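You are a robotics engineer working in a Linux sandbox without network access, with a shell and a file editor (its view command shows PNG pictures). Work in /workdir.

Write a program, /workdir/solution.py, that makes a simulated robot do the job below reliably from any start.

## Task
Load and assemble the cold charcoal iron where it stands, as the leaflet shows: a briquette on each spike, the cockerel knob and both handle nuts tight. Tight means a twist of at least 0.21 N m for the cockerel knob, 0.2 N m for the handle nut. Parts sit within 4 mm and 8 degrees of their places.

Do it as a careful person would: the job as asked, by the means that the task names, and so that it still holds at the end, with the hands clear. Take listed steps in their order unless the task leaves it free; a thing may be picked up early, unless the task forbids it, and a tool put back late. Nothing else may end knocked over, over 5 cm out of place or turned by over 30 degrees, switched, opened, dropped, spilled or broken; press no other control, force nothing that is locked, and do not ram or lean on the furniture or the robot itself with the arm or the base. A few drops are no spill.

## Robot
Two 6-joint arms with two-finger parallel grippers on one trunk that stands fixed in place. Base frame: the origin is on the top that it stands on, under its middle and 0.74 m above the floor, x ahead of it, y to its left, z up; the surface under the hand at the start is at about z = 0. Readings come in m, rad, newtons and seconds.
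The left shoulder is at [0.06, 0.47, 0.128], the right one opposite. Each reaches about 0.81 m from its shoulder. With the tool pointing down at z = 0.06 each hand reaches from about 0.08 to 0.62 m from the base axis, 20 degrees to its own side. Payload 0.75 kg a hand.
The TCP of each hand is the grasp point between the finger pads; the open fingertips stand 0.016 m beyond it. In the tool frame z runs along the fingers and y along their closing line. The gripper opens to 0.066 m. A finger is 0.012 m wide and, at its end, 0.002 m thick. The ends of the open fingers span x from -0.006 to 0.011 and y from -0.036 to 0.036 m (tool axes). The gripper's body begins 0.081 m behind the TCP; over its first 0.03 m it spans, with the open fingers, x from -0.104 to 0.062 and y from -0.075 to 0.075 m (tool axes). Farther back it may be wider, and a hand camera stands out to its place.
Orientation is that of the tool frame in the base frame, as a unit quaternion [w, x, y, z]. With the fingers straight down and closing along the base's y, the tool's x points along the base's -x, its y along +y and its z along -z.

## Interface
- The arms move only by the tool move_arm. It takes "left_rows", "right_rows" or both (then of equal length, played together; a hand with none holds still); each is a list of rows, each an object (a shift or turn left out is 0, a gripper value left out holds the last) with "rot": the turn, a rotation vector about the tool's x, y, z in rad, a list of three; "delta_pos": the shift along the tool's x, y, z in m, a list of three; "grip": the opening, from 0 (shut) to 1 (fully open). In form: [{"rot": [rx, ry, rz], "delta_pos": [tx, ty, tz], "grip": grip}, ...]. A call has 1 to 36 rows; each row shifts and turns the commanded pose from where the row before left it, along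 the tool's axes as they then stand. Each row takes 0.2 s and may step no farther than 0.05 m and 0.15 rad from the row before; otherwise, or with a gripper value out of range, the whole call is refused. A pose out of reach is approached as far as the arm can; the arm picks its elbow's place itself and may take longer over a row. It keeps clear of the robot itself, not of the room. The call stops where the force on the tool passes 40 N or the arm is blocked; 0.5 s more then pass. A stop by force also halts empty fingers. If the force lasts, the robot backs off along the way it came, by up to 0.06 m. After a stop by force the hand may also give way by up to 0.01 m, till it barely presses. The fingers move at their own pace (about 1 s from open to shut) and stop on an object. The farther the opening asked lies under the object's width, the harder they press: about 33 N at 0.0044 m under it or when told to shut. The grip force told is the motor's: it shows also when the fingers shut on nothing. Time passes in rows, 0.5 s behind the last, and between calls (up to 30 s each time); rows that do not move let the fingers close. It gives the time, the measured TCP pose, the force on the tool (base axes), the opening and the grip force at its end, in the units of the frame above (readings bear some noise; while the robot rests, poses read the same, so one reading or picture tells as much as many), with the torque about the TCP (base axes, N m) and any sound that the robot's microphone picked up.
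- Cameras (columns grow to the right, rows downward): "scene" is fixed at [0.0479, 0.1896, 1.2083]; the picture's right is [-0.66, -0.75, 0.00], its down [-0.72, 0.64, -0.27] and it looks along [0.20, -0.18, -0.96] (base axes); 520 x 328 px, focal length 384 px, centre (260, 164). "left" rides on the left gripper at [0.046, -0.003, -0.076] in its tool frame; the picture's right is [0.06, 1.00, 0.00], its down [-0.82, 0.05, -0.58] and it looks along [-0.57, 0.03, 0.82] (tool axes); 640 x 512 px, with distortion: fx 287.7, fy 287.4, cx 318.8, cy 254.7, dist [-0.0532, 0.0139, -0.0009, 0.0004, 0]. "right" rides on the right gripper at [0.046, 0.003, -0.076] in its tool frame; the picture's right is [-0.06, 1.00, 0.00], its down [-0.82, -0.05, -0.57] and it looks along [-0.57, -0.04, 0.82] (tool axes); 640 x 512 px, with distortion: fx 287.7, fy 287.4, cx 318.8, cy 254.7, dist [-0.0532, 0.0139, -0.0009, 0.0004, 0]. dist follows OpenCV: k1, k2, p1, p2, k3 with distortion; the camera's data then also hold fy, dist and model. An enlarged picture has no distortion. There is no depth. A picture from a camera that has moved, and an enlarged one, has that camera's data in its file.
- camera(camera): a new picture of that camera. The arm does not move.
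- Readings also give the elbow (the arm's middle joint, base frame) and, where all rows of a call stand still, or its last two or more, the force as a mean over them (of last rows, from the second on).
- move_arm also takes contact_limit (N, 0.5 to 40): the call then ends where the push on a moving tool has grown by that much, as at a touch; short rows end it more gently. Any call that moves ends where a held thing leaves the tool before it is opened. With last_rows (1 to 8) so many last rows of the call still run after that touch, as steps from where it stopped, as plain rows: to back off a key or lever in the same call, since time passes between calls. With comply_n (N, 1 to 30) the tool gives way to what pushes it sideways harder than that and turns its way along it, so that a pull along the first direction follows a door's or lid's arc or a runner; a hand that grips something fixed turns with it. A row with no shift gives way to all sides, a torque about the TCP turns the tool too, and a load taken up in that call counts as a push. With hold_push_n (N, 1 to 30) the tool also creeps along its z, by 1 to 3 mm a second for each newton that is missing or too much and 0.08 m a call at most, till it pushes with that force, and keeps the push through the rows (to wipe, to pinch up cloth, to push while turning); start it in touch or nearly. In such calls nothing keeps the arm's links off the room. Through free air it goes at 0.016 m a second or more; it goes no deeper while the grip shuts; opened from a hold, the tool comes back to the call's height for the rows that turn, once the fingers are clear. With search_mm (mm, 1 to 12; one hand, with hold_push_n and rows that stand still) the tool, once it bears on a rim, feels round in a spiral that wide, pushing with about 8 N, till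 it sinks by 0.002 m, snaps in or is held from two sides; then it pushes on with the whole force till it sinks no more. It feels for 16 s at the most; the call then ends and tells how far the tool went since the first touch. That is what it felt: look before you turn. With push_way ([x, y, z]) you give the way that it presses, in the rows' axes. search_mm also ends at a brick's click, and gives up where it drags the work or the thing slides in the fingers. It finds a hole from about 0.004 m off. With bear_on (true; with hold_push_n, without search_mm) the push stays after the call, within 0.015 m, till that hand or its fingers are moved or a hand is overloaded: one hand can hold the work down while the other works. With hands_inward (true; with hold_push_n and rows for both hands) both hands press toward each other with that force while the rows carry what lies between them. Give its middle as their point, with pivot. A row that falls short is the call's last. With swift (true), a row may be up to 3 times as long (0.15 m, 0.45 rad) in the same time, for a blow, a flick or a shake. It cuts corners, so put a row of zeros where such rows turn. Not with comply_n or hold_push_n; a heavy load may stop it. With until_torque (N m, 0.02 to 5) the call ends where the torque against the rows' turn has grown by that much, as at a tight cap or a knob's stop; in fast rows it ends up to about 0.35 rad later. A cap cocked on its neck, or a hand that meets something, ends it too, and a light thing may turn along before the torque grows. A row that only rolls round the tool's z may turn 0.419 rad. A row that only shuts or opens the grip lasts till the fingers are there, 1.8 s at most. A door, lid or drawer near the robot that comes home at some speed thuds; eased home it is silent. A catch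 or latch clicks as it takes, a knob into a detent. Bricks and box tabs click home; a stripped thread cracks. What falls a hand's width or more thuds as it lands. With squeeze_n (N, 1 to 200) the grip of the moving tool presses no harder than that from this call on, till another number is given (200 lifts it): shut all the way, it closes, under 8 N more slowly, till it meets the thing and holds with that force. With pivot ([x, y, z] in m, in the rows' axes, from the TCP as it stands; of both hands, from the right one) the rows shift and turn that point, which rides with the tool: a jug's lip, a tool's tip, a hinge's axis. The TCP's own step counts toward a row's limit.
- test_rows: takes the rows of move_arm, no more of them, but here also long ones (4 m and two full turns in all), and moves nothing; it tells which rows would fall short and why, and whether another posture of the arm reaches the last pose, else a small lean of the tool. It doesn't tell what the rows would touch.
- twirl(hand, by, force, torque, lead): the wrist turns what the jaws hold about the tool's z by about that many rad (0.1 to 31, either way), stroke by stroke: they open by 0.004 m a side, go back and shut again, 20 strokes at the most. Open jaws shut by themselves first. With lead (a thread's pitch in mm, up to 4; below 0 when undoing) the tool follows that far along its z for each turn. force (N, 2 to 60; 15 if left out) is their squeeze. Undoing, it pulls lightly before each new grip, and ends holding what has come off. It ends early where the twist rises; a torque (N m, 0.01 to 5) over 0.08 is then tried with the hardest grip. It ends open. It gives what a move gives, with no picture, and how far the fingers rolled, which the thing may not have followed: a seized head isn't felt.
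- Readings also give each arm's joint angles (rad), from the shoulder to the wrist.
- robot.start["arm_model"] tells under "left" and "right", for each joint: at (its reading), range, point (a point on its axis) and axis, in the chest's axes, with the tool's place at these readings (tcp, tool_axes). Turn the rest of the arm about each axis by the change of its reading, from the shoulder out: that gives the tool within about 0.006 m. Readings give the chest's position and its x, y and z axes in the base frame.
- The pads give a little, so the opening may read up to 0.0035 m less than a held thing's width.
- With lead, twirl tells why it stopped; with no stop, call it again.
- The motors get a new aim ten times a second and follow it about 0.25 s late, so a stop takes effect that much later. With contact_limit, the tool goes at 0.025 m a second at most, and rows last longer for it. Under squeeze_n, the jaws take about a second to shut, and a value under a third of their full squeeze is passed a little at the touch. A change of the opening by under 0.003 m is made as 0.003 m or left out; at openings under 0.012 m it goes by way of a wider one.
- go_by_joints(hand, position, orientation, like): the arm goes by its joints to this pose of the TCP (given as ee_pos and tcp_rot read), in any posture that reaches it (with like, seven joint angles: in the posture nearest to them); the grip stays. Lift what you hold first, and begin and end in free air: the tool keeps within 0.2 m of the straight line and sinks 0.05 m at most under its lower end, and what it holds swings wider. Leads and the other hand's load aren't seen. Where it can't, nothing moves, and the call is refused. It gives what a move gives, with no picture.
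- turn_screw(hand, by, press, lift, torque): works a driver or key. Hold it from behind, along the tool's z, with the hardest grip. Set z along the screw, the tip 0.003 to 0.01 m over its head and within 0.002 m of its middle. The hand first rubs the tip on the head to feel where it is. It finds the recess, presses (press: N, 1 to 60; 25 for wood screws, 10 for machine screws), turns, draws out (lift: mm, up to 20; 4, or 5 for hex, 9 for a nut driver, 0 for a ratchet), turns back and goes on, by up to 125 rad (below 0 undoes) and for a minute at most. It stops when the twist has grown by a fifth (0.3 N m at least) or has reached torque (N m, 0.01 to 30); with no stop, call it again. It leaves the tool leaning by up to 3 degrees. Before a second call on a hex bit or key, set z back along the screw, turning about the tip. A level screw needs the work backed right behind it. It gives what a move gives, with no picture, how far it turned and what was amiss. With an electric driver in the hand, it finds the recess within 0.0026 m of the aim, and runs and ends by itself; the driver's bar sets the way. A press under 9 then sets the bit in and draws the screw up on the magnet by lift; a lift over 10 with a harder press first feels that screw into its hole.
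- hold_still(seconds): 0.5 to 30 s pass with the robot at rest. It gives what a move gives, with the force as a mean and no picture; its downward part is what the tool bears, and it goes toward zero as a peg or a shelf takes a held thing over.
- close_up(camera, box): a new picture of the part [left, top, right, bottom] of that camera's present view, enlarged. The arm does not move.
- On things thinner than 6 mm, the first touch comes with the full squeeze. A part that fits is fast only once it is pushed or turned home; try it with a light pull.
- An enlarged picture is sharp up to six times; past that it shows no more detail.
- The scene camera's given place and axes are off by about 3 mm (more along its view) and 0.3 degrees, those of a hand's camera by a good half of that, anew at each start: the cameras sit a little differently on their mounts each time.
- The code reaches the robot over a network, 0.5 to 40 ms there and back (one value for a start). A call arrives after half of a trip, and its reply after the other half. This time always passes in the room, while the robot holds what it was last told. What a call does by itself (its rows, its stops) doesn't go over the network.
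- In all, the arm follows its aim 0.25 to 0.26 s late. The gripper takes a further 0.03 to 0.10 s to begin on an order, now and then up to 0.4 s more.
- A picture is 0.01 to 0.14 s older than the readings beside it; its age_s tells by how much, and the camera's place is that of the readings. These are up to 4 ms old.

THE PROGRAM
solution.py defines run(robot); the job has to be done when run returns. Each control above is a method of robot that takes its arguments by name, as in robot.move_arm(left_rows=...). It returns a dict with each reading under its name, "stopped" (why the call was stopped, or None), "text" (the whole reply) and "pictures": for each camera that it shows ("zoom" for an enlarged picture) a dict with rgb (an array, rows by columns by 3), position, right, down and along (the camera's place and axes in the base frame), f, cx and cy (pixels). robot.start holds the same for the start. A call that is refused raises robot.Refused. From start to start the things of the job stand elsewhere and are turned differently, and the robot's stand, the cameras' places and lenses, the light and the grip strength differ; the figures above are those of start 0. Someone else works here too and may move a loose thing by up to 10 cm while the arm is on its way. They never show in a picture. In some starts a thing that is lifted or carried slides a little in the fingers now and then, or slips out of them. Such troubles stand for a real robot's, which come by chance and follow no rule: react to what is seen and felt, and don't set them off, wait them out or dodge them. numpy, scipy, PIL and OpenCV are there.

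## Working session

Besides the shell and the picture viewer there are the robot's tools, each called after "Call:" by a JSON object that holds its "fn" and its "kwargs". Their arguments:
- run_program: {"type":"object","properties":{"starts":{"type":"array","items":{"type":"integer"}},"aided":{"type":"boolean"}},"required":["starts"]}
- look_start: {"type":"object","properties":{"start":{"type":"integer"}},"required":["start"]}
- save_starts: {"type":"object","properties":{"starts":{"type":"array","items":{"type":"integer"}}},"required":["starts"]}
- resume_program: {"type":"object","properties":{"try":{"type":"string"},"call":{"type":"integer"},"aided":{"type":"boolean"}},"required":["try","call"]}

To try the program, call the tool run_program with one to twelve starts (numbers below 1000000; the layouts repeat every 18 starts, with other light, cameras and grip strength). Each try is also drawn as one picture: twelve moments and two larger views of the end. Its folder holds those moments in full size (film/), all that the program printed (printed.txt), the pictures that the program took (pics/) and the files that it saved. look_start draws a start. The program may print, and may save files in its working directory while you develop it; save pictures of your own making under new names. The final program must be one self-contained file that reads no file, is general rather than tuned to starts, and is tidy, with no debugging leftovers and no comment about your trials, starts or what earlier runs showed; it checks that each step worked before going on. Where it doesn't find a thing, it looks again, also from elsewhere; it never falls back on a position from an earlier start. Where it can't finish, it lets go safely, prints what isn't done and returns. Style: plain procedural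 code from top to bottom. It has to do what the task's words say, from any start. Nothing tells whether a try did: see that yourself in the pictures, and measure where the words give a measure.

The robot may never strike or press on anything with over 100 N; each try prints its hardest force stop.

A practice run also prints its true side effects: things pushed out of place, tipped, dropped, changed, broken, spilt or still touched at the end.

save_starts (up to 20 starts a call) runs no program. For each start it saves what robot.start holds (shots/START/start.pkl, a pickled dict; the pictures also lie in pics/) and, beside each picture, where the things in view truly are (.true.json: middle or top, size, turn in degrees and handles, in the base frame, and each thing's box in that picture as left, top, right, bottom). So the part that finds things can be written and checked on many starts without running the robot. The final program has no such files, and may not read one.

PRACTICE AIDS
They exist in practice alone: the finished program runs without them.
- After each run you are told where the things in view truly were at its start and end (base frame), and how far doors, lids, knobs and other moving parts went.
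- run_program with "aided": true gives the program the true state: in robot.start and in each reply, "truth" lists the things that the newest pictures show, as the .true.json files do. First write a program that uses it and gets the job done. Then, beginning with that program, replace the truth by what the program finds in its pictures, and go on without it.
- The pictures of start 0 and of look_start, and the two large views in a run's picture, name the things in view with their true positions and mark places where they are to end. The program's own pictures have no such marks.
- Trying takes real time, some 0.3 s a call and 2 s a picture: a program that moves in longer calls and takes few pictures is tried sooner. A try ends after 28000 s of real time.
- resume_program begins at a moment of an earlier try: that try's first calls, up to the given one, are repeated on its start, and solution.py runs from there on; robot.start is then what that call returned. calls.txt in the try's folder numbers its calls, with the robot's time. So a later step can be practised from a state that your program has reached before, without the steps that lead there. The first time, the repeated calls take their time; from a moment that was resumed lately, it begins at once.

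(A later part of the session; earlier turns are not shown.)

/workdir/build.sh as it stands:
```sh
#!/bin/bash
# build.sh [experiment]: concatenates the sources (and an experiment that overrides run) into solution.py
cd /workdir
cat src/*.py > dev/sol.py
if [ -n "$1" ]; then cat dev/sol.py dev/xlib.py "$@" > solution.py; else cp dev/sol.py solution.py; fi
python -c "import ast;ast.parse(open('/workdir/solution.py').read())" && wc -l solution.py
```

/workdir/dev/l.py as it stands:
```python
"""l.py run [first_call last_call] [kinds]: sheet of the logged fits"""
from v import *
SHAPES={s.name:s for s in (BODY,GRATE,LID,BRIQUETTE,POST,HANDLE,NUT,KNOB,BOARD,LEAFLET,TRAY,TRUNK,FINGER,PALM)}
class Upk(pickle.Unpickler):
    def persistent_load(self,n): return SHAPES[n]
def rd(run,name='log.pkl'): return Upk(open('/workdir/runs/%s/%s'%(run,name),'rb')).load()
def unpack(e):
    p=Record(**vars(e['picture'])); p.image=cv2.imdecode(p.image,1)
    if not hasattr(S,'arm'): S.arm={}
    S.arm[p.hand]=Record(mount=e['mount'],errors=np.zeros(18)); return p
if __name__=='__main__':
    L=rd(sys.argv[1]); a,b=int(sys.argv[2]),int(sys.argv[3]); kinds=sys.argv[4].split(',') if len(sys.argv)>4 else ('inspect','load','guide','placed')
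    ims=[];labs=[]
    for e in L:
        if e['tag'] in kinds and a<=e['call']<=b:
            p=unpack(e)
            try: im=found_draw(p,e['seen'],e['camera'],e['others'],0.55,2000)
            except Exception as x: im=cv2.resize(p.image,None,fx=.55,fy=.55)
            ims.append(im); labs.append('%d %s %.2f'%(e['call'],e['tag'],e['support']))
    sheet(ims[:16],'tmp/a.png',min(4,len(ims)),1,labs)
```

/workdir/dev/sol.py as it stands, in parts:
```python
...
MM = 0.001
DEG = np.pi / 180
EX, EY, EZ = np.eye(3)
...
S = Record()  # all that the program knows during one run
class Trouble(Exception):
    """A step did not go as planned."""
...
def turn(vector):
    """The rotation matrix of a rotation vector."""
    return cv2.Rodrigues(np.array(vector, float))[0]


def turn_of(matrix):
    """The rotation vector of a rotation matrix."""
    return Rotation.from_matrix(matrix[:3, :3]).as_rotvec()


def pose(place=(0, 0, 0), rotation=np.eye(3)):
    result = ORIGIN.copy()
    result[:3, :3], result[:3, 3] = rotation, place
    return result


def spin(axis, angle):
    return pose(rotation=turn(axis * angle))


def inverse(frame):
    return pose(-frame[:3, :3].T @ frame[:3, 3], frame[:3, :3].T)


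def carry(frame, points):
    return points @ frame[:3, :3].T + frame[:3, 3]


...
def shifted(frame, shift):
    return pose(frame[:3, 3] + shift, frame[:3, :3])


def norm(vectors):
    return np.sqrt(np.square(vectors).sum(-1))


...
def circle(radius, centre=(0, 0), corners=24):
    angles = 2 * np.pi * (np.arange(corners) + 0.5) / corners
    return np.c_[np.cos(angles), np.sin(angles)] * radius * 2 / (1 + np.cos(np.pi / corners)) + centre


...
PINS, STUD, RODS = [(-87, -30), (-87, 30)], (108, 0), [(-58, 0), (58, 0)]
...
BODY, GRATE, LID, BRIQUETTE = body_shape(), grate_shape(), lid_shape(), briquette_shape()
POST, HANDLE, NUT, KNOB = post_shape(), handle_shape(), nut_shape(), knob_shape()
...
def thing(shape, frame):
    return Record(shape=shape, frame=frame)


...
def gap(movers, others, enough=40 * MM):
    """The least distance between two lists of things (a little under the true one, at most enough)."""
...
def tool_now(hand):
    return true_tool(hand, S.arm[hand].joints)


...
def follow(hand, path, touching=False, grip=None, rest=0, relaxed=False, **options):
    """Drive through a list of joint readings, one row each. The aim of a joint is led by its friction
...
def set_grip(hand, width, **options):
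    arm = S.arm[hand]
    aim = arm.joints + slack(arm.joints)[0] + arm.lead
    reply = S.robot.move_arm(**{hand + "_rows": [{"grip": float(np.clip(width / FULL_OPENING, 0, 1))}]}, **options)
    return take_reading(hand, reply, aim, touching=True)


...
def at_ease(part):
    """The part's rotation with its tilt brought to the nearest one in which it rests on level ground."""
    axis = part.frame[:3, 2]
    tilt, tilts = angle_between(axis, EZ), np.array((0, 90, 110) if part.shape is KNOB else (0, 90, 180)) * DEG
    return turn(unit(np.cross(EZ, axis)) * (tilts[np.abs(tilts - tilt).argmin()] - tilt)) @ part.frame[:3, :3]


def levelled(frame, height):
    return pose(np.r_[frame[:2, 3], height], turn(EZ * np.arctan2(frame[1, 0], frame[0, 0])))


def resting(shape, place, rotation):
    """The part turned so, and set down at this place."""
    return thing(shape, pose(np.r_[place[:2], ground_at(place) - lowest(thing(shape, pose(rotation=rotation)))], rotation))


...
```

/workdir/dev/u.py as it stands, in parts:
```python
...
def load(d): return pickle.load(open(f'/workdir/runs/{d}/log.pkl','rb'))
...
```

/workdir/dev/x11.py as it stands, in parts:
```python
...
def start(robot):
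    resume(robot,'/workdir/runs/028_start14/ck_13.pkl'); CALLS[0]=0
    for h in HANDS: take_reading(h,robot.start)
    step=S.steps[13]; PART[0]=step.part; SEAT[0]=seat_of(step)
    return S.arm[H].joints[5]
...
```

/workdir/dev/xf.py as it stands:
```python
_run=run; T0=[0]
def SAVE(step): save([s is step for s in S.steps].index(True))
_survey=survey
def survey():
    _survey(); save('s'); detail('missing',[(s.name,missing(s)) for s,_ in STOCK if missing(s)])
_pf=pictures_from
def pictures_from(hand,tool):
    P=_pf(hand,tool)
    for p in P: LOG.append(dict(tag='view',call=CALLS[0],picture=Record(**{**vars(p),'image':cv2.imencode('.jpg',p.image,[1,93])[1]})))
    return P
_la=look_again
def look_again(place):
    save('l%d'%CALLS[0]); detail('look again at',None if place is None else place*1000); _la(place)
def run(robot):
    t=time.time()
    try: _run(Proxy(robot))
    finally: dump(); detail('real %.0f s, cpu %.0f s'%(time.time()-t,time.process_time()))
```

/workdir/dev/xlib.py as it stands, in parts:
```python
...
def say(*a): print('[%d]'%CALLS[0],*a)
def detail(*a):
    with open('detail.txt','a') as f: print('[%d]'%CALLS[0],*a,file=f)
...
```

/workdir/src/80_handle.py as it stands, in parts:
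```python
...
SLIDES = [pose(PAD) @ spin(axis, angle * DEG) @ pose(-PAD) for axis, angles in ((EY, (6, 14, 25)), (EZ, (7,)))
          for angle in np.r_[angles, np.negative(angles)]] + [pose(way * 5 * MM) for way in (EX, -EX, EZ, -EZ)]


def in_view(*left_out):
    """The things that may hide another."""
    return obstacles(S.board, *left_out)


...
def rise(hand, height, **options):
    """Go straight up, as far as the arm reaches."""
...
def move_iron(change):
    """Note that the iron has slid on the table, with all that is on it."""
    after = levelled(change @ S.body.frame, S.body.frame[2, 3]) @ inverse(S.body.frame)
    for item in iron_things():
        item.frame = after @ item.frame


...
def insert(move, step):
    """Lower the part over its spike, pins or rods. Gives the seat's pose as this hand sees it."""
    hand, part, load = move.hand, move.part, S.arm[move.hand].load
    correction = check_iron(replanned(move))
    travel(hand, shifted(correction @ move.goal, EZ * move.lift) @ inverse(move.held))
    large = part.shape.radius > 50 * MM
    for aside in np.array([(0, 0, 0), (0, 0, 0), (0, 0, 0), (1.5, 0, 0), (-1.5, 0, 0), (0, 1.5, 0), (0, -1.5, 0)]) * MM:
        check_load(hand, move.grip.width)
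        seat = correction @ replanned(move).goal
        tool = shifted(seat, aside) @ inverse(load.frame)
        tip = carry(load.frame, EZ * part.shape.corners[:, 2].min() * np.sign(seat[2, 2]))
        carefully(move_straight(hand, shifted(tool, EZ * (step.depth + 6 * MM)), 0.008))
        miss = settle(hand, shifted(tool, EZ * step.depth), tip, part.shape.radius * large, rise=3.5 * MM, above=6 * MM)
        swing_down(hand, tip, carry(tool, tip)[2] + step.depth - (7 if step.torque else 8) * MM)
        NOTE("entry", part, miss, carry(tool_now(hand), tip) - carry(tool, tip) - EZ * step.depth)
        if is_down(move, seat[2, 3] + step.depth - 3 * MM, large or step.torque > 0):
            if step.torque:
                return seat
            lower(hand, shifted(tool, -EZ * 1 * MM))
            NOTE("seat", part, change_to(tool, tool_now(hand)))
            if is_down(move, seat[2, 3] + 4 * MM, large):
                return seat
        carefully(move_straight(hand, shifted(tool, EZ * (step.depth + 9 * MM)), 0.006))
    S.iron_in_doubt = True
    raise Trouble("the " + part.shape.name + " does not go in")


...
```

```bash
cd /workdir && python - <<'E'
import re,glob,numpy as np,collections
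G=collections.defaultdict(list)
for f in glob.glob('runs/03[01]_*/detail.txt')+glob.glob('runs/028_*/detail.txt'):
    prev=None
    for l in open(f):
        m=re.match(r'\[(\d+)\] (grip|entry|seat|placed|down) (\w+) (.*)',l)
        if m:
            v=[np.array(x.split(),float) for x in re.findall(r'\[([^\]]*)\]',m[4])]
            G[m[2],m[3]].append((v,f.split('/')[1],m[1]))
for (k,n),L in sorted(G.items()):
    if k in('grip','entry'):
        a=np.array([np.hypot(*v[0][:2]) for v,_,_ in L]); z=np.array([v[0][2] for v,_,_ in L])
        b=np.array([np.hypot(*v[1][:2]) for v,_,_ in L]); bz=np.array([v[1][2] for v,_,_ in L])
        print(k,n,len(L),'xy 50/90/max',np.percentile(a,[50,90,100]).round(1),'z',np.percentile(z,[0,50,100]).round(1),'| then xy',np.percentile(b,[50,90,100]).round(1),'z',np.percentile(bz,[0,50,100]).round(1))
    else:
        a=np.array([np.hypot(*v[0][:2]) for v,_,_ in L]); z=np.array([v[0][2] for v,_,_ in L])
        print(k,n,len(L),'xy',np.percentile(a,[50,90,100]).round(1),'z',np.percentile(z,[0,50,100]).round(1))
E
grep -h review runs/031_*/detail.txt | awk '{print $(NF-1), $0}' | sort -n | head -8 | cut -c1-120;  grep -h "inspect" runs/031_*/detail.txt | awk '{print $(NF-2), $0}' | sort -n | head -5 | cut -c1-120; grep -h "\] load" runs/031_*/detail.txt | awk '{print $(NF-2), $0}' | sort -n | head -5 | cut -c1-120; grep -h "\] placed" runs/031_*/detail.txt | awk '{print $(NF-2), $0}' | sort -n | head -5 | cut -c1-120; grep -h "\] guide" runs/031_*/detail.txt | awk '{print $(NF-2), $0}' | sort -n | head -5 | cut -c1-120
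```

```text
down briquette 18 xy [0.7 1.1 1.4] z [-1.9 -0.9 -0.3]
down handle 2 xy [0.2 0.3 0.3] z [-1.8 -1.4 -0.9]
down knob 54 xy [1.  2.3 3.5] z [-2.2 -0.6  5.8]
down nut 38 xy [0.8 2.  2.3] z [-1.6 -0.4  1.3]
down post 4 xy [1.3 2.1 2.4] z [-2.4 -0.4  1.1]
entry briquette 182 xy 50/90/max [0.4 0.9 2.2] z [-3.2  0.7  3.4] | then xy [1.1 1.9 3. ] z [-13.   -8.1  -1.5]
entry grate 33 xy 50/90/max [0.4 0.9 1.6] z [-2.9 -0.3  2.9] | then xy [0.8 1.7 2.5] z [-13.7  -7.1  -1.9]
entry handle 41 xy 50/90/max [0.4 0.9 1.5] z [-2.3  0.   3.1] | then xy [0.9 1.6 2. ] z [-11.1  -6.9  -4.6]
entry knob 31 xy 50/90/max [0.4 1.  1.5] z [-0.5  1.1  3. ] | then xy [0.6 1.1 1.6] z [-6.4 -5.5  0.3]
entry lid 31 xy 50/90/max [0.4 1.  1.7] z [-3.9 -0.2  3.2] | then xy [0.8 1.3 2.3] z [-12.1  -8.2  -2.3]
entry nut 72 xy 50/90/max [0.3 0.8 1.7] z [-3.2  0.2  4.8] | then xy [0.7 1.5 3.5] z [-10.3  -5.8   0.5]
entry post 61 xy 50/90/max [0.3 1.3 1.5] z [-2.6  0.   3.4] | then xy [0.9 2.  3.5] z [-11.6  -7.5  -4.9]
grip briquette 199 xy 50/90/max [0.5 0.9 2.5] z [-1.5  0.4  1.4] | then xy [0.7 1.4 2.8] z [-2.7 -0.3  2.2]
grip grate 30 xy 50/90/max [0.5 0.7 1.7] z [-0.4  0.5  1.2] | then xy [0.6 0.9 1.3] z [-1.7 -0.6  0.6]
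grip handle 32 xy 50/90/max [0.5 0.8 1.1] z [-0.5  0.4  1.3] | then xy [0.7 1.1 1.6] z [-2.1 -0.4  1. ]
grip knob 86 xy 50/90/max [0.6 1.1 2.6] z [-2.9  0.2  2.1] | then xy [0.7 1.4 5. ] z [-2.3 -0.2  5.6]
grip lid 30 xy 50/90/max [0.5 0.9 1.2] z [-0.7  0.4  1.4] | then xy [0.6 1.1 1.8] z [-1.2 -0.4  0.6]
grip nut 99 xy 50/90/max [0.5 0.9 1.9] z [-2.9  0.2  1.6] | then xy [0.7 1.2 2.1] z [-2.1 -0.3  3.1]
grip post 65 xy 50/90/max [0.5 1.2 2.5] z [-2.8  0.3  1.9] | then xy [0.7 2.2 3.1] z [-2.  -0.3  2.4]
placed briquette 180 xy [1.  2.  3.3] z [-0.8  0.2  1.7]
placed grate 30 xy [1.3 1.9 2.6] z [-0.5  0.6  2.2]
placed handle 30 xy [0.9 1.4 2.1] z [-1. -0.  1.]
placed lid 30 xy [1.1 1.6 1.7] z [-0.1  0.3  1.7]
placed post 60 xy [0.5 0.8 1.6] z [-0.7  0.1  0.8]
seat briquette 180 xy [1.  1.9 2.7] z [-1.6 -0.3  0.8]
seat grate 30 xy [1.3 2.1 2.6] z [-0.5  0.2  2.3]
seat handle 41 xy [0.8 1.8 2.1] z [-1.2  0.  17.5]
seat lid 30 xy [0.9 1.9 2.4] z [-0.3  0.2  3.5]
seat post 61 xy [0.6 2.  2.8] z [-5.2 -0.2  7.4]
0.80 [881] review rear nut [ 0.1 -0.3 -0.4] 0.80 202.8
0.83 [885] review cockerel knob [ 0.1 -0.  -0.3] 0.83 517.5
0.85 [881] review lid [-0.5 -0.6 -0.2] 0.85 699.7
0.86 [885] review rear nut [-0.9 -0.3  0.5] 0.86 140.8
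0.87 [869] review rear nut [-0.4 -1.   0.4] 0.87 137.6
0.87 [881] review rear post [0.3 0.7 0.1] 0.87 87.6
0.87 [885] review lid [0.8 0.2 0.4] 0.87 751.9
0.88 [869] review front post [-0.4  0.3 -0. ] 0.88 115.1
0.90 [604] inspect nut [-0.  -0.4 -1.8 -0.   0.9  0.6] sup 0.90 len 189
0.90 [731] inspect nut [-1.4 -0.2  2.1 -0.2  2.5 -0.8] sup 0.90 len 151
0.90 [743] inspect nut [-0.1 -0.7  0.3 -0.3  1.   0.1] sup 0.90 len 161
0.91 [326] inspect knob [ 0.3  0.5 -0.5 -0.7 -1.   0.5] sup 0.91 len 259
0.91 [329] inspect knob [ 0.1 -0.   0.2 -0.7  0.2  0.4] sup 0.91 len 218
0.84 [324] load lid [ 0.2 -0.1  0.1  0.1  0.2  0.3] sup 0.84 len 414
0.86 [753] load nut [-0.1  0.5  1.   0.3  2.8  0.3] sup 0.86 len 130
0.87 [741] load nut [-1.  -0.  -0.1  0.1 -0.1 -0.1] sup 0.87 len 123
0.87 [755] load nut [ 0.2  0.  -0.3  0.9 -0.1 -0.8] sup 0.87 len 130
0.88 [299] load lid [ 0.2 -0.1 -0.2 -0.   0.5 -0.1] sup 0.88 len 402
0.86 [109] placed grate [-1.2  1.1 -0.5  0.2 -0.4 -0. ] sup 0.86 len 871
0.88 [551] placed post [-0.3 -0.4  0.4 -0.2 -0.2 -0. ] sup 0.88 len 160
0.88 [568] placed post [ 0.1  0.1 -0.3 -0.   0.   0. ] sup 0.88 len 89
0.89 [327] placed lid [ 1.2 -1.1  0.1  0.1  0.3  0.2] sup 0.89 len 660
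0.89 [508] placed post [-0.4  0.6  0.6 -0.3 -0.1 -0.2] sup 0.89 len 194
0.91 [245] guide body [-0.3 -0.1  0.1 -0.1  0.   0. ] sup 0.91 len 559
0.91 [541] guide lid [-0.2  0.9 -0.8  0.2 -0.1 -0.2] sup 0.91 len 587
0.91 [582] guide lid [-0.6 -0.7  1.1 -0.1  0.1  0. ] sup 0.91 len 578
0.92 [261] guide body [-0.  -0.1 -0.4 -0.  -0.   0. ] sup 0.92 len 619
0.92 [378] guide lid [ 0.1 -0.1  0.5 -0.  -0.2 -0. ] sup 0.92 len 362
```

```bash
cd /workdir && for p in handle nut grate; do echo $p; for f in runs/028_*/detail.txt runs/03[01]_*/detail.txt; do echo -n "$(grep -c "entry $p" $f) "; done; echo; done; for f in $(grep -c "entry handle" runs/028_*/detail.txt runs/03[01]_*/detail.txt | grep -v ":1$" | cut -d: -f1); do echo $f; grep -E "(entry|seat|load) handle|guide lid" $f | awk '/handle/{p=1} p' | sed -n '2,22p' | grep -v "^.*guide" | cut -c1-90; done | head -90
```

```text
handle
1 1 1 1 1 1 1 2 1 1 4 1 1 2 2 1 1 2 1 3 1 1 1 2 1 2 1 1 1 1 
nut
2 2 2 2 2 4 2 2 3 2 2 2 2 2 2 2 2 2 2 6 2 2 3 2 2 2 2 2 6 2 
grate
1 1 1 1 1 1 1 1 1 1 2 1 1 1 2 1 1 1 1 1 1 1 1 1 1 1 1 2 1 1 
runs/030_start21/detail.txt
[636] load handle [ 0.1  0.  -0.1  0.1  0.2  0. ] sup 0.98 len 291
[644] entry handle [ 0.1 -0.2  3.1] [-0.1 -0.  -6.2]
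[645] load handle [ 0.  -0.  -0.2  0.2 -0.7  0.1] sup 0.97 len 292
[646] seat handle [-0.2 -0.6  7.7  0.7 -0.4  0.3]
[647] load handle [ 0.1 -0.1  1.1  0.4  6.4  0.2] sup 0.93 len 270
[649] load handle [-0.2  0.   0.1  0.2 -0.   0. ] sup 0.96 len 290
[654] entry handle [ 0.2 -0.2 -0.7] [ 2.   0.1 -6.9]
[655] load handle [ 0.  -0.  -0.2 -0.  -0.6  0. ] sup 0.97 len 292
[656] seat handle [ 0.6 -0.2  0.1 -0.1 -0.2 -0.1]
[657] load handle [ 0.  -0.   0.2  0.   0.3  0. ] sup 0.92 len 254
runs/030_start25/detail.txt
[627] load handle [ 0.1 -0.  -0.1 -0.1  0.1  0. ] sup 0.98 len 300
[636] entry handle [-0.2 -0.   0.8] [ 1.4  1.1 -6.6]
[637] load handle [ 0.   0.  -0.  -0.1 -0.  -0. ] sup 0.98 len 300
[638] seat handle [ 1.2  1.  17.1  1.8 -1.4  0.1]
[639] load handle [-0.  -0.  -0.1  0.1  1.6  0. ] sup 0.97 len 298
[641] load handle [-0.  -0.   0.  -0.1 -0.1  0. ] sup 0.98 len 298
[649] entry handle [-0.4 -0.1  0.9] [ 0.4 -0.1 -5.6]
[650] load handle [ 0.  -0.  -0.   0.1 -0.   0. ] sup 0.98 len 298
[651] seat handle [-0.9 -1.2 16.8  1.1 -0.8  0.2]
[652] load handle [-0.   0.  -0.1 -0.1  0.8  0. ] sup 0.98 len 296
[654] load handle [ 0.1 -0.  -0.   0.   0.1 -0. ] sup 0.98 len 300
[665] entry handle [ 0.2  0.2 -0.4] [ 1.5  1.2 -4.6]
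[666] load handle [ 0.   0.  -0.  -0.1 -1.  -0. ] sup 0.98 len 298
[667] seat handle [ 1.2  1.  16.8  2.  -1.3  0. ]
[668] load handle [-0.   0.  -0.2  0.1  2.8 -0.1] sup 0.96 len 295
[670] load handle [-0.  -0.   0.  -0.1  0.   0. ] sup 0.97 len 297
[674] entry handle [-0.1 -0.1  0.1] [ 0.1  1.6 -5. ]
[675] load handle [ 0.  0. -0.  0.  0. -0.] sup 0.98 len 297
[676] seat handle [-0.3  0.1  0.   0.   0.1  0. ]
[677] load handle [-0.   0.   0.1  0.1  0.1  0. ] sup 0.94 len 258
runs/030_start30/detail.txt
[624] load handle [ 0.4  0.   0.  -0.  -0.  -0. ] sup 0.97 len 284
[634] entry handle [ 0.7  0.4 -0.6] [-1.2  0.1 -8.8]
[635] load handle [ 0.1  0.  -0.1 -0.  -0.1  0. ] sup 0.97 len 283
[636] seat handle [-1.3 -0.6 16.5  1.7 -0.7  0. ]
[637] load handle [ 0.1 -0.   0.2  0.1  1.9  0.1] sup 0.97 len 282
[639] load handle [-0.1 -0.   0.1 -0.  -0.   0. ] sup 0.97 len 282
[649] entry handle [-0.9  0.1 -1.9] [ 1.   1.3 -5.5]
[650] load handle [ 0.  -0.   0.2  0.1  0.7  0. ] sup 0.97 len 284
[651] seat handle [-0.5 -0.  -0.3  0.1 -0.5 -0. ]
[652] load handle [ 0.2 -0.  -0.2 -0.1 -0.1  0. ] sup 0.93 len 256
runs/030_start31/detail.txt
[658] load handle [ 0.1 -0.  -0.2  0.   0.1  0. ] sup 0.97 len 296
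[661] entry handle [ 0.1 -0.3  3.1] [ 0.3  0.1 -8.8]
[662] load handle [ 0.  0. -0.  0.  0.  0.] sup 0.99 len 296
[663] seat handle [-0.5 -0.9 16.6  1.3 -0.9 -0.1]
[664] load handle [-0.  -0.  -0.1  0.1  1.5 -0.1] sup 0.98 len 294
[666] load handle [-0.1 -0.   0.1 -0.  -0.3  0. ] sup 0.97 len 294
[669] entry handle [ 0.3 -0.1 -1.8] [ 0.3  0.3 -8.2]
[670] load handle [ 0.1  0.  -0.1  0.1  0.  -0. ] sup 0.98 len 294
[671] seat handle [ 0.9 -0.3 -0.5 -0.2 -0.  -0.2]
[672] load handle [ 0. -0. -0.  0.  0. -0.] sup 0.92 len 273
runs/030_start35/detail.txt
[584] load handle [ 0.1  0.  -0.3  0.2  0.2  0. ] sup 0.96 len 296
[587] entry handle [0.2 0.  0.3] [ 0.2  0.3 -5.1]
[588] load handle [ 0.  0.  0.  0. -0. -0.] sup 0.98 len 297
[589] seat handle [-0.4 -1.4 17.2  1.5 -1.1  0.1]
[590] load handle [ 0.1 -0.  -0.2 -0.   1.8  0. ] sup 0.97 len 293
[592] load handle [-0.1 -0.   0.1  0.  -0.2  0. ] sup 0.97 len 295
[594] entry handle [-0.4 -0.2 -1.3] [ 1.   0.8 -7.3]
[595] load handle [ 0. -0. -0. -0. -0.  0.] sup 0.98 len 295
[596] seat handle [-0.3 -0.1 -0.2  0.3  0.2 -0.1]
[597] load handle [ 0.1 -0.  -0.   0.1  0.1 -0. ] sup 0.93 len 261
runs/031_start37/detail.txt
[532] load handle [ 0.1 -0.  -0.3  0.1  0.2  0. ] sup 0.98 len 303
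[536] entry handle [-0.2  0.2 -0.5] [-0.1 -0.7 -7.4]
[537] load handle [-0.1  0.   0.1  0.1 -0.1  0. ] sup 0.98 len 303
[538] seat handle [-1.9 -0.9 17.5  1.3 -0.5  0. ]
[539] load handle [ 0.   0.   0.2  0.1  1.5 -0. ] sup 0.98 len 294
[541] load handle [-0.  -0.  -0.  -0.   0.1  0. ] sup 0.97 len 302
[544] entry handle [ 0.  -0.1  2. ] [-0.4  0.5 -5.4]
[545] load handle [ 0.1  0.  -0.  -0.1 -0.  -0. ] sup 0.98 len 302
[546] seat handle [-1.6 -1.1 17.4  1.4 -0.7  0.1]
[547] load handle [ 0.   0.   0.2  0.2  1.5 -0. ] sup 0.98 len 298
[549] load handle [-0.  -0.   0.1 -0.   0.1  0. ] sup 0.97 len 302
[555] entry handle [-0.4 -0.1  2.1] [ 0.3  1.1 -6.6]
[556] load handle [ 0.  -0.  -0.  -0.1 -0.2 -0. ] sup 0.98 len 302
[558] seat handle [-0.8 -0.2 -0.2  0.4 -0.1 -0. ]
[559] load handle [0.1 0.  0.1 0.  0.7 0. ] sup 0.96 len 277
runs/031_start42/detail.txt
[584] load handle [ 0.3 -0.  -0.3  0.1  0.1 -0. ] sup 0.97 len 288
[594] entry handle [0.  0.2 0.8] [ 0.8 -0.3 -6.9]
[595] load handle [ 0.  -0.   0.   0.1 -1.  -0. ] sup 0.98 len 289
[596] seat handle [ 0.5 -0.3 16.8  1.5 -0.9 -0. ]
[597] load handle [ 0.  -0.  -0.2  0.1  2.6 -0.1] sup 0.95 len 285
[599] load handle [-0.1 -0.  -0.  -0.1  0.   0. ] sup 0.96 len 287
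[609] entry handle [-0.1  0.3  0. ] [ 0.2 -0.1 -5.1]
[610] load handle [-0.  0.  0. -0. -0. -0.] sup 0.96 len 287
```

```bash
cd /workdir && for f in $(grep -c "entry nut" runs/028_*/detail.txt runs/03[01]_*/detail.txt | grep  ":[46]$" | cut -d: -f1); do echo $f; grep -E "entry nut|MOVE nut.*FINAL|guide lid|turns 0\.[0-5]" $f | awk '/MOVE nut/{p=1} p' | cut -c1-100; done; grep "entry nut" runs/031_*/detail.txt | sed 's/.*\[//; s/\]//' | awk '{printf "%s ", $3}'
```

```text
runs/028_start8/detail.txt
[600] MOVE nut left pitch 0 cost 2.7 [262. 140.  16.] tilt 0 FINAL
[615] guide lid [ 0.   0.2  0.3 -0.   0.  -0.1] sup 0.98 len 364
[628] entry nut [-0.8  1.  -3.2] [ 0.9 -1.7  0.5]
[638] entry nut [0.1 0.3 2.1] [ 0.3 -0.4 -1.1]
[650] entry nut [0.  0.2 2.5] [-0.2  0.8 -6.5]
[655] turns 0.27 8.7
[757] MOVE nut right pitch 0 cost 1.9 [ 420. -360.   16.] tilt 0 FINAL
[768] guide lid [ 0.6 -1.1  0.1 -0.  -0.  -0.1] sup 1.00 len 351
[774] entry nut [-0.2  0.2  0.7] [-0.2  0.1 -7.3]
[779] turns 0.27 8.6
runs/031_start37/detail.txt
[577] MOVE nut left pitch 0 cost 3.4 [241.  80.  16.] tilt 0 FINAL
[590] guide lid [-0.3  0.1 -0.1  0.1  0.  -0.1] sup 0.97 len 277
[597] entry nut [ 0.4 -0.  -1.3] [ 1.7 -3.1 -2.2]
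[604] entry nut [-0.3 -0.   1.5] [ 0.9 -0.3 -1.7]
[616] entry nut [-0.4 -0.  -1. ] [ 1.1 -1.1 -1.6]
[623] entry nut [-0.4  0.2 -3.2] [ 0.7 -0.6 -1.3]
[634] entry nut [ 0.2 -0.2 -1.8] [ 1.6  0.7 -4.2]
[644] turns 0.26 8.5
[738] MOVE nut right pitch 0 cost 1.9 [ 478. -390.   16.] tilt 1 FINAL
[751] guide lid [ 0.5 -0.7 -0.  -0.  -0.  -0.2] sup 1.00 len 319
[758] entry nut [ 0.1 -0.2  1.2] [ 0.2  1.  -4.2]
[765] turns 0.27 7.7
runs/031_start50/detail.txt
[598] MOVE nut left pitch 0 cost 2.3 [262. 140.  16.] tilt 0 FINAL
[612] guide lid [-0.1 -0.4 -1.1  0.1  0.1 -0.1] sup 0.98 len 257
[619] entry nut [-0.5  0.1  1.8] [ 0.6  0.1 -1.7]
[625] entry nut [-0.1  0.4  0.5] [ 0.5 -0.3 -1.6]
[635] entry nut [ 0.2  0.3 -0.9] [ 0.5 -0.1 -1.8]
[641] entry nut [ 0.4  0.  -1.2] [-0.8 -0.  -1.6]
[649] entry nut [ 0.1 -0.1 -1.8] [ 1.4 -0.2 -3.3]
[657] turns 0.27 8.1
[744] MOVE nut right pitch 0 cost 1.8 [ 356. -408.   16.] tilt 1 FINAL
[753] guide lid [-0.6  1.3 -0.8 -0.   0.1  0. ] sup 1.00 len 329
[759] entry nut [0.2 0.1 1.4] [-0.5  0.1 -9.7]
[767] turns 0.27 7.5
-5.9 -7.8 -2.2 -1.7 -1.6 -1.3 -4.2 -4.2 -6.4 -5.7 -6.8 -5.5 -5.4 -2.6 -5.5 -7. -10.3 -7.5 -9.8 -5.6 -5.3 -5.7 -5.7 -9.5 -4.8 -1.7 -1.6 -1.8 -1.6 -3.3 -9.7 -7.7 -4.2 
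```

```bash
cd /workdir && cat > dev/t34.py <<'E'
from l import *
import re
np.set_printoptions(precision=1,suppress=True,linewidth=200)
R={'left':[],'right':[]}
for run in sys.argv[1:]:
    L=rd(run); ent=[(int(m[1]),np.array(m[2].split(),float)) for m in (re.match(r'\[(\d+)\] entry nut \[.*\] \[(.*)\]',l) for l in open('runs/%s/detail.txt'%run)) if m]
    G=[e for e in L if e['tag']=='guide' and e['seen'].shape is LID][-2:]
    for g,end in zip(G,(G[1]['call'],9999)):
        I=[e for e in L if e['tag']=='inspect' and e['seen'].shape is NUT and g['call']<e['call']<end and e['seen'].frame[2,3]>.1]
        rods=[carry(g['seen'].frame,np.r_[r,95]*MM) for r in RODS]; p=np.mean([e['seen'].frame[:3,3] for e in I[:2]],0)
        rod=min(rods,key=lambda r:norm(r-p)); d=(p-rod)[:2]*1000; h=g['picture'].hand
        R[h].append(d)
        if h=='left': print(run[4:],d,'guide tilt',turn_of(g['seen'].frame@inverse(levelled(g['seen'].frame,0)))[:2]/DEG,[v for c,v in ent if g['call']<c<end][-1],len([1 for c,v in ent if g['call']<c<end]))
for h in R: print(h,np.mean(R[h],0),np.std(R[h],0),np.abs(R[h]).max(0))
E
python dev/t34.py $(cd runs; ls -d 031_* 030_*)
```

```text
start20 [-0.7 -1.2] guide tilt [ 0.  -0.1] [ 0.  -0.4 -6.2] 1
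start21 [-0.1 -0.2] guide tilt [0.  0.1] [ 0.  -0.6 -9.4] 1
start23 [-0.1  0.2] guide tilt [0.1 0. ] [ 1.   0.1 -6.2] 2
start24 [-0.1  0.6] guide tilt [ 0.1 -0.1] [ 0.2  0.9 -5.8] 1
start25 [-0.4  0.1] guide tilt [ 0. -0.] [ 0.3  0.4 -9.4] 1
start27 [ 0.2 -0.2] guide tilt [ 0. -0.] [ 0.8 -0.7 -8. ] 1
start29 [-0.3  0.1] guide tilt [0. 0.] [ 0.4 -0.4 -5.6] 1
start30 [-0.2  0.1] guide tilt [0.2 0.2] [ 0.4 -0.9 -6.8] 1
start31 [-0.  -1.4] guide tilt [ 0.1 -0.1] [ 0.9 -1.6 -5.6] 1
start33 [-0.1  0. ] guide tilt [0.2 0. ] [ 0.3  0.  -4.7] 1
start34 [-0.1 -0.6] guide tilt [-0.  -0.1] [ 0.5  0.  -4.5] 1
start35 [-0.1 -0.4] guide tilt [0. 0.] [ 0.1  0.3 -5.2] 1
start36 [ 0.2 -0.5] guide tilt [ 0. -0.] [ 0.3 -0.8 -5.9] 1
start37 [-0.4  0.3] guide tilt [0.1 0.1] [ 1.6  0.7 -4.2] 5
start38 [-1.  -3.1] guide tilt [ 0.2 -0.1] [-0.3 -1.7 -6.4] 1
start39 [-0.1 -0.6] guide tilt [0.1 0.2] [ 0.6 -0.4 -6.8] 1
start40 [0.1 0.4] guide tilt [0.1 0.1] [ 0.6  0.8 -5.4] 1
start42 [ 0.3 -1. ] guide tilt [ 0.1 -0. ] [ 0.3 -0.4 -7. ] 1
start44 [-0.3 -0.7] guide tilt [0.  0.1] [-0.   0.6 -7.5] 1
start46 [-0.7 -1.3] guide tilt [-0.   0.1] [-0.5 -0.9 -5.6] 1
start48 [-0.7  0. ] guide tilt [-0.   0.2] [ 0.4 -0.6 -5.7] 1
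start49 [-0.5 -0. ] guide tilt [ 0.1 -0. ] [-0.4  0.8 -9.5] 1
start50 [-0.5  0.4] guide tilt [0.1 0.1] [ 1.4 -0.2 -3.3] 5
start51 [ 0.2 -1. ] guide tilt [ 0.1 -0. ] [ 0.7 -0.1 -7.7] 1
left [-0.2 -0.4] [0.3 0.8] [1.  3.1]
right [ 0.3 -0. ] [0.3 0.3] [1.  0.9]
```

```bash
cd /workdir && ls -lt dev/x*.py | head -8; for f in $(ls -t dev/x*.py | head -7); do [ $f != dev/xlib.py ] && [ $f != dev/xf.py ] && { echo "== $f"; head -30 $f | cut -c1-170; }; done; for r in 023_start1 024_start1 025_start4 026_start4 027_start4 029_start14; do echo $r; grep -E "TROUBLE|looked|iron " runs/$r/detail.txt | head -5 | cut -c1-120; done
```

```text
-rw-r--r-- 1 agent agent 3190 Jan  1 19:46 dev/xlib.py
-rw-r--r-- 1 agent agent 1767 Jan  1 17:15 dev/x11.py
-rw-r--r-- 1 agent agent 1274 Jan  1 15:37 dev/x10.py
-rw-r--r-- 1 agent agent  715 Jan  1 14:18 dev/xf.py
-rw-r--r-- 1 agent agent  494 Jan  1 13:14 dev/x8.py
-rw-r--r-- 1 agent agent 1218 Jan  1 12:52 dev/x9.py
-rw-r--r-- 1 agent agent 1304 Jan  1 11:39 dev/x7.py
-rw-r--r-- 1 agent agent 1980 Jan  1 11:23 dev/x6.py
== dev/x11.py
H='right'
def yaw():
    r=S.robot.close_up(camera=H,box=[200,200,440,392]); ns=[t for t in r.get('truth',[]) if 'nut' in t['name']]
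    ns=sorted(ns,key=lambda t:t['centre'][1])
    return ns[0]['yaw'] if ns else np.nan
def tq(r): return -read_pose(r,H)[:3,2]@r[H+'_wrist_torque']
def centre(first,dx=0.0):
    set_grip(H,STROKE_OPENING); y0=yaw(); roll_to(H,first); y1=yaw()
    check_on_stud(H,PART[0]); p=PART[0]; place=np.r_[p.frame[:2,3],SEAT[0][2,3]+0.5*MM]
    settle(H,around(H,p,place)@pose(EX*dx),PAD,tolerance=0.5*MM,rise=1.5*MM,tries=4)
    say('centre: yaw',y0,y1,'nut in tool',(inverse(tool_now(H))@p.frame)[:3,3]*1000)
def series(step,n,rest,every=1):
    arm=S.arm[H]; set_grip(H,0,squeeze_n=200); a0=arm.joints[5]; p0=tool_now(H)[:3,3]; A=[]; y=yaw(); say('gripped',y,arm.width*1000)
    for k in range(n):
        r=roll_to(H,a0+SIDE[H]*(0.008+step*(k+1)),touching=True,relaxed=k==0,rest=rest); T=tool_now(H)
        A.append([abs(arm.joints[5]-a0)/DEG,tq(r)*100,arm.width*1e4-230,(T[:3,3]-p0)@T[:3,0]*1e4,y-yaw() if k%every==every-1 else np.nan])
        if r['stopped'] or norm(T[:3,3]-p0)>3.5*MM: break
    for nm,row in zip(('ang','tq','w','dx','nut'),np.array(A).T): print('   %-3s'%nm,' '.join('%3.0f'%v for v in row))
PART=[0]; SEAT=[0]
def start(robot):
    resume(robot,'/workdir/runs/028_start14/ck_13.pkl'); CALLS[0]=0
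    for h in HANDS: take_reading(h,robot.start)
    step=S.steps[13]; PART[0]=step.part; SEAT[0]=seat_of(step)
    return S.arm[H].joints[5]
def run(robot):
    first=start(robot)
    try:
        for step,n,rest,every in ((0.022,24,2,2),(0.022,24,2,2),(0.06,9,0,1),(0.06,9,0,1)):
            centre(first); series(step,n,rest,every)
        centre(first)
== dev/x10.py
def run(robot):
    begin(robot); S.robot=Proxy(robot); h='left'
    np.set_printoptions(precision=2, suppress=True, linewidth=200)
    q=np.array([0.6,0.1,1.4,0,1.64,0.0])
    r=follow(h,sweep(h,S.arm[h].joints,q),rest=3)
    robot.hold_still(seconds=25)
    rad=np.array([np.cos(0.6),-np.sin(0.6),0]); tan=np.cross(EZ,rad)
    def trial(tag,rows,n=10,**k):
        A=[]
        for i in range(n+1):
            r=robot.move_arm(left_rows=rows(1 if i%2 else -1),**k); F=np.array(r['left_wrist_force']); M=np.array(r['left_wrist_torque'])
            A.append(np.r_[read_joints(r,h)*1000,F@rad,F@tan,F[2],M@tan*10,M@rad*10])
        D=np.diff(A,axis=0)*(np.arange(n)%2*2-1)[:,None]
        detail('%-14s'%tag,'q',D.std(0)[:6]/1.41,'F,M',D.std(0)[6:]/1.41)
    trial('still',lambda s:[{}])
    for a in (0.0001,0.0005,0.002,0.008): trial('roll %g'%a,lambda s:[{'rot':[0,0,s*a]}])
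    for a in (0.00003,0.0001,0.0004,0.0015): trial('y %g'%a,lambda s:[{'delta_pos':[0,s*a,0]}])
    trial('y 10x1e-4',lambda s:[{'delta_pos':[0,s*0.0001,0]}]*10,6)
    trial('y big+small',lambda s:[{'delta_pos':[0,s*0.01,0]},{'delta_pos':[0,s*0.0001,0]}])
    trial('y big',lambda s:[{'delta_pos':[0,s*0.01,0]}])
    trial('y big contact',lambda s:[{'delta_pos':[0,s*0.01,0]}],contact_limit=40)
== dev/x8.py
def upgrade():
    new=make_steps()
    for a,b in zip(S.steps,new):
        for k,v in vars(b).items():
            if not hasattr(a,k): setattr(a,k,v)
    S.iron_in_doubt=False
    for arm in S.arm.values(): arm.push=getattr(arm,'push',np.zeros(6))
def run(robot):
    try:
        resume(robot,'/workdir/runs/018_start0/ck_8.pkl'); upgrade()
        for k,step in list(enumerate(S.steps))[9:]:
            do_step(step); save(k)
    except Trouble as e: say('Trouble',e)
    finally: dump()
== dev/x9.py
def run(robot):
    begin(robot); hand='right'; arm=S.arm[hand]; out=[]
    aim=[read_pose(robot.start,hand)]
    def go(js,rest=0,tag=''):
        rows=[]
        for j in js:
            t=forward(hand,j); st=inverse(aim[0])@t
            rows.append({'delta_pos':st[:3,3].tolist(),'rot':turn_of(st).tolist()}); aim[0]=t
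        r=robot.move_arm(right_rows=rows+[{}]*rest)
        out.append(dict(tag=tag,aim=js[-1].copy(),pose=read_pose(r,hand),q=np.array(r['right_joint angles']),F=np.r_[r['right_wrist_force'],r['right_wrist_torque']],t=r['
    rng=np.random.default_rng(0); cur=backward(hand,aim[0])
    for place in ((0.3,-0.17,0.2),(0.33,0.0,0.2)):
        q0=backward(hand,tool_pose(place,0.4))
        go([cur+(q0-cur)*(k+1)/12 for k in range(12)],3,'go'); cur=q0.copy()
        for jn in (1,2,4,0):
            for d in [0.003]*8+[-0.003]*14+[0.003]*6:
                cur=cur+np.eye(6)[jn]*d; go([cur],0,'j%d'%jn)
        for k in range(30):
            new=q0+rng.normal(0,1,6)*[0.01,0.025,0.025,0.01,0.02,0.01]; n=int(rng.integers(1,5))
            go([cur+(new-cur)*(i+1)/n for i in range(n)],0,'r%d'%n); cur=new; go([cur],3,'rest')
    pickle.dump(out,open('ident.pkl','wb'))
== dev/x7.py
def roll_to(hand,angle,**k):
    j=S.arm[hand].joints; g=np.r_[j[:5],angle]
    return follow(hand,sweep(hand,j,g),**k)
def run(robot):
    try:
        resume(robot,'/workdir/runs/016_start0/ck_s503.pkl')
        np.set_printoptions(precision=3)
        hand='right'; arm=S.arm[hand]; part=arm.load.part; step=S.steps[8]; seat=seat_of(step)
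        frame=tool_now(hand)@arm.load.frame; f0=frame
        set_grip(hand,0.034); roll_to(hand,arm.joints[5]-0.5); set_grip(hand,0,squeeze_n=200)
        r=S.robot.move_arm(right_rows=[{}]*6); detail(r['text'][r['text'].find('right_ee'):][:600]); detail(str({k:v for k,v in r.items() if k.startswith('right')}))
        j0=arm.joints[5]; cmd=0
        for k in range(36):
            r=S.robot.move_arm(right_rows=[{'rot':[0,0,0.02]}]+[{}]*5); cmd+=0.02; take_reading(hand,r)
            p=look(hand,carry(frame,KNOB.corners))
            seen=fit(KNOB,frame,[(p,camera_of(p))],spread((1,1,1),(1,1,5)),in_view(part)); frame=seen.frame
            detail(k,'cmd %.3f joint %.3f cam %.4f knob %.3f'%(cmd,arm.joints[5]-j0,p.joints[5]-j0,-change_to(f0,frame)[5]),r[hand+'_wrist_torque'],r[hand+'_wrist_force']
    except Trouble as e: say('Trouble',e)
    finally: dump()
023_start1
024_start1
025_start4
026_start4
027_start4
029_start14grep: runs/023_start1/detail.txt: No such file or directory
grep: runs/025_start4/detail.txt: No such file or directory
grep: runs/026_start4/detail.txt: No such file or directory
```

```bash
cd /workdir && python - <<'E'
def sub(p,a,b):
    s=open(p).read(); assert s.count(a)==1,(p,a,s.count(a)); open(p,'w').write(s.replace(a,b))
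sub('src/80_handle.py','''    for aside in np.array([(0, 0, 0), (0, 0, 0), (0, 0, 0), (1.5, 0, 0), (-1.5, 0, 0), (0, 1.5, 0), (0, -1.5, 0)]) * MM:
''','''    for aside in ASIDES:
''')
sub('src/80_handle.py','''        tool = shifted(seat, aside) @''','''        tool = shifted(seat, np.r_[aside, 0]) @''')
sub('src/80_handle.py','''for way in (EX, -EX, EZ, -EZ)]
''','''for way in (EX, -EX, EZ, -EZ)]
# Where to try a part that catches: in the middle, then in two rings round it.
ASIDES = np.vstack([np.zeros((2, 2)), circle(0.7, corners=4)[[0, 2, 1, 3]], circle(1.5, corners=6)]) * MM
''')
E
cat > dev/xs.py <<'E'
RNG=[None]; PLAN={}; DUE=[None]
_do=do_step
def do_step(step):
    if RNG[0] is None: RNG[0]=np.random.default_rng(int(S.robot.start['pictures']['scene']['rgb'].sum()))
    p={'briquette':0.15,'post':0.35,'nut':0.35}.get(step.shape.name,0.45)
    DUE[0]=RNG[0].choice(['shift','drop','iron'],p=[.33,.55,.12]) if RNG[0].random()<p else None
    if DUE[0]=='iron':
        a=RNG[0].uniform(0,6.28); d=RNG[0].uniform(.02,.06); c=S.body.frame[:3,3]; yaw=RNG[0].uniform(-15,15)
        ch=pose(c+d*np.array([np.cos(a),np.sin(a),0]))@spin(EZ,yaw*DEG)@pose(-c)
        if gap([thing(BODY,ch@S.body.frame)],[p for p in S.parts if not p.placed])>3*MM:
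            move_iron(ch); say('INJECT iron',step.name,round(d*1000),round(yaw)); detail('INJECT iron')
        DUE[0]=None
    _do(step)
_nm=next_move
def next_move(step):
    m=_nm(step)
    if DUE[0]=='shift':
        DUE[0]=None; p=m.part; true=p.frame
        for _ in range(30):
            a=RNG[0].uniform(0,6.28); d=RNG[0].uniform(.015,.1); yaw=RNG[0].uniform(-40,40)
            pl=true[:3,3]+d*np.array([np.cos(a),np.sin(a),0]); t=resting(p.shape,pl,turn(EZ*yaw*DEG)@at_ease(thing(p.shape,true)))
            if pl[0]<.5 and gap([t],in_view(p))>15*MM:
                p.frame=t.frame; say('INJECT shift',step.name,round(d*1000),round(yaw)); detail('INJECT shift',true[:3,3]*1000)
                return _nm(step)
    return m
_travel=travel
def travel(hand,target,width=None):
    arm=S.arm[hand]
    if DUE[0]=='drop' and arm.load:
        DUE[0]=None; h=RNG[0].uniform(0,.1); rise(hand,h+.002); w=arm.width
        say('INJECT drop',arm.load.shape.name,(tool_now(hand)[:3,3]*1000).round()); detail('INJECT drop')
        set_grip(hand,w+.008); follow(hand,[arm.joints],rest=4); set_grip(hand,0)
        raise Trouble('left the tool')
    return _travel(hand,target,width)
E
./build.sh dev/xs.py dev/xf.py
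```

```text
2074 solution.py
```

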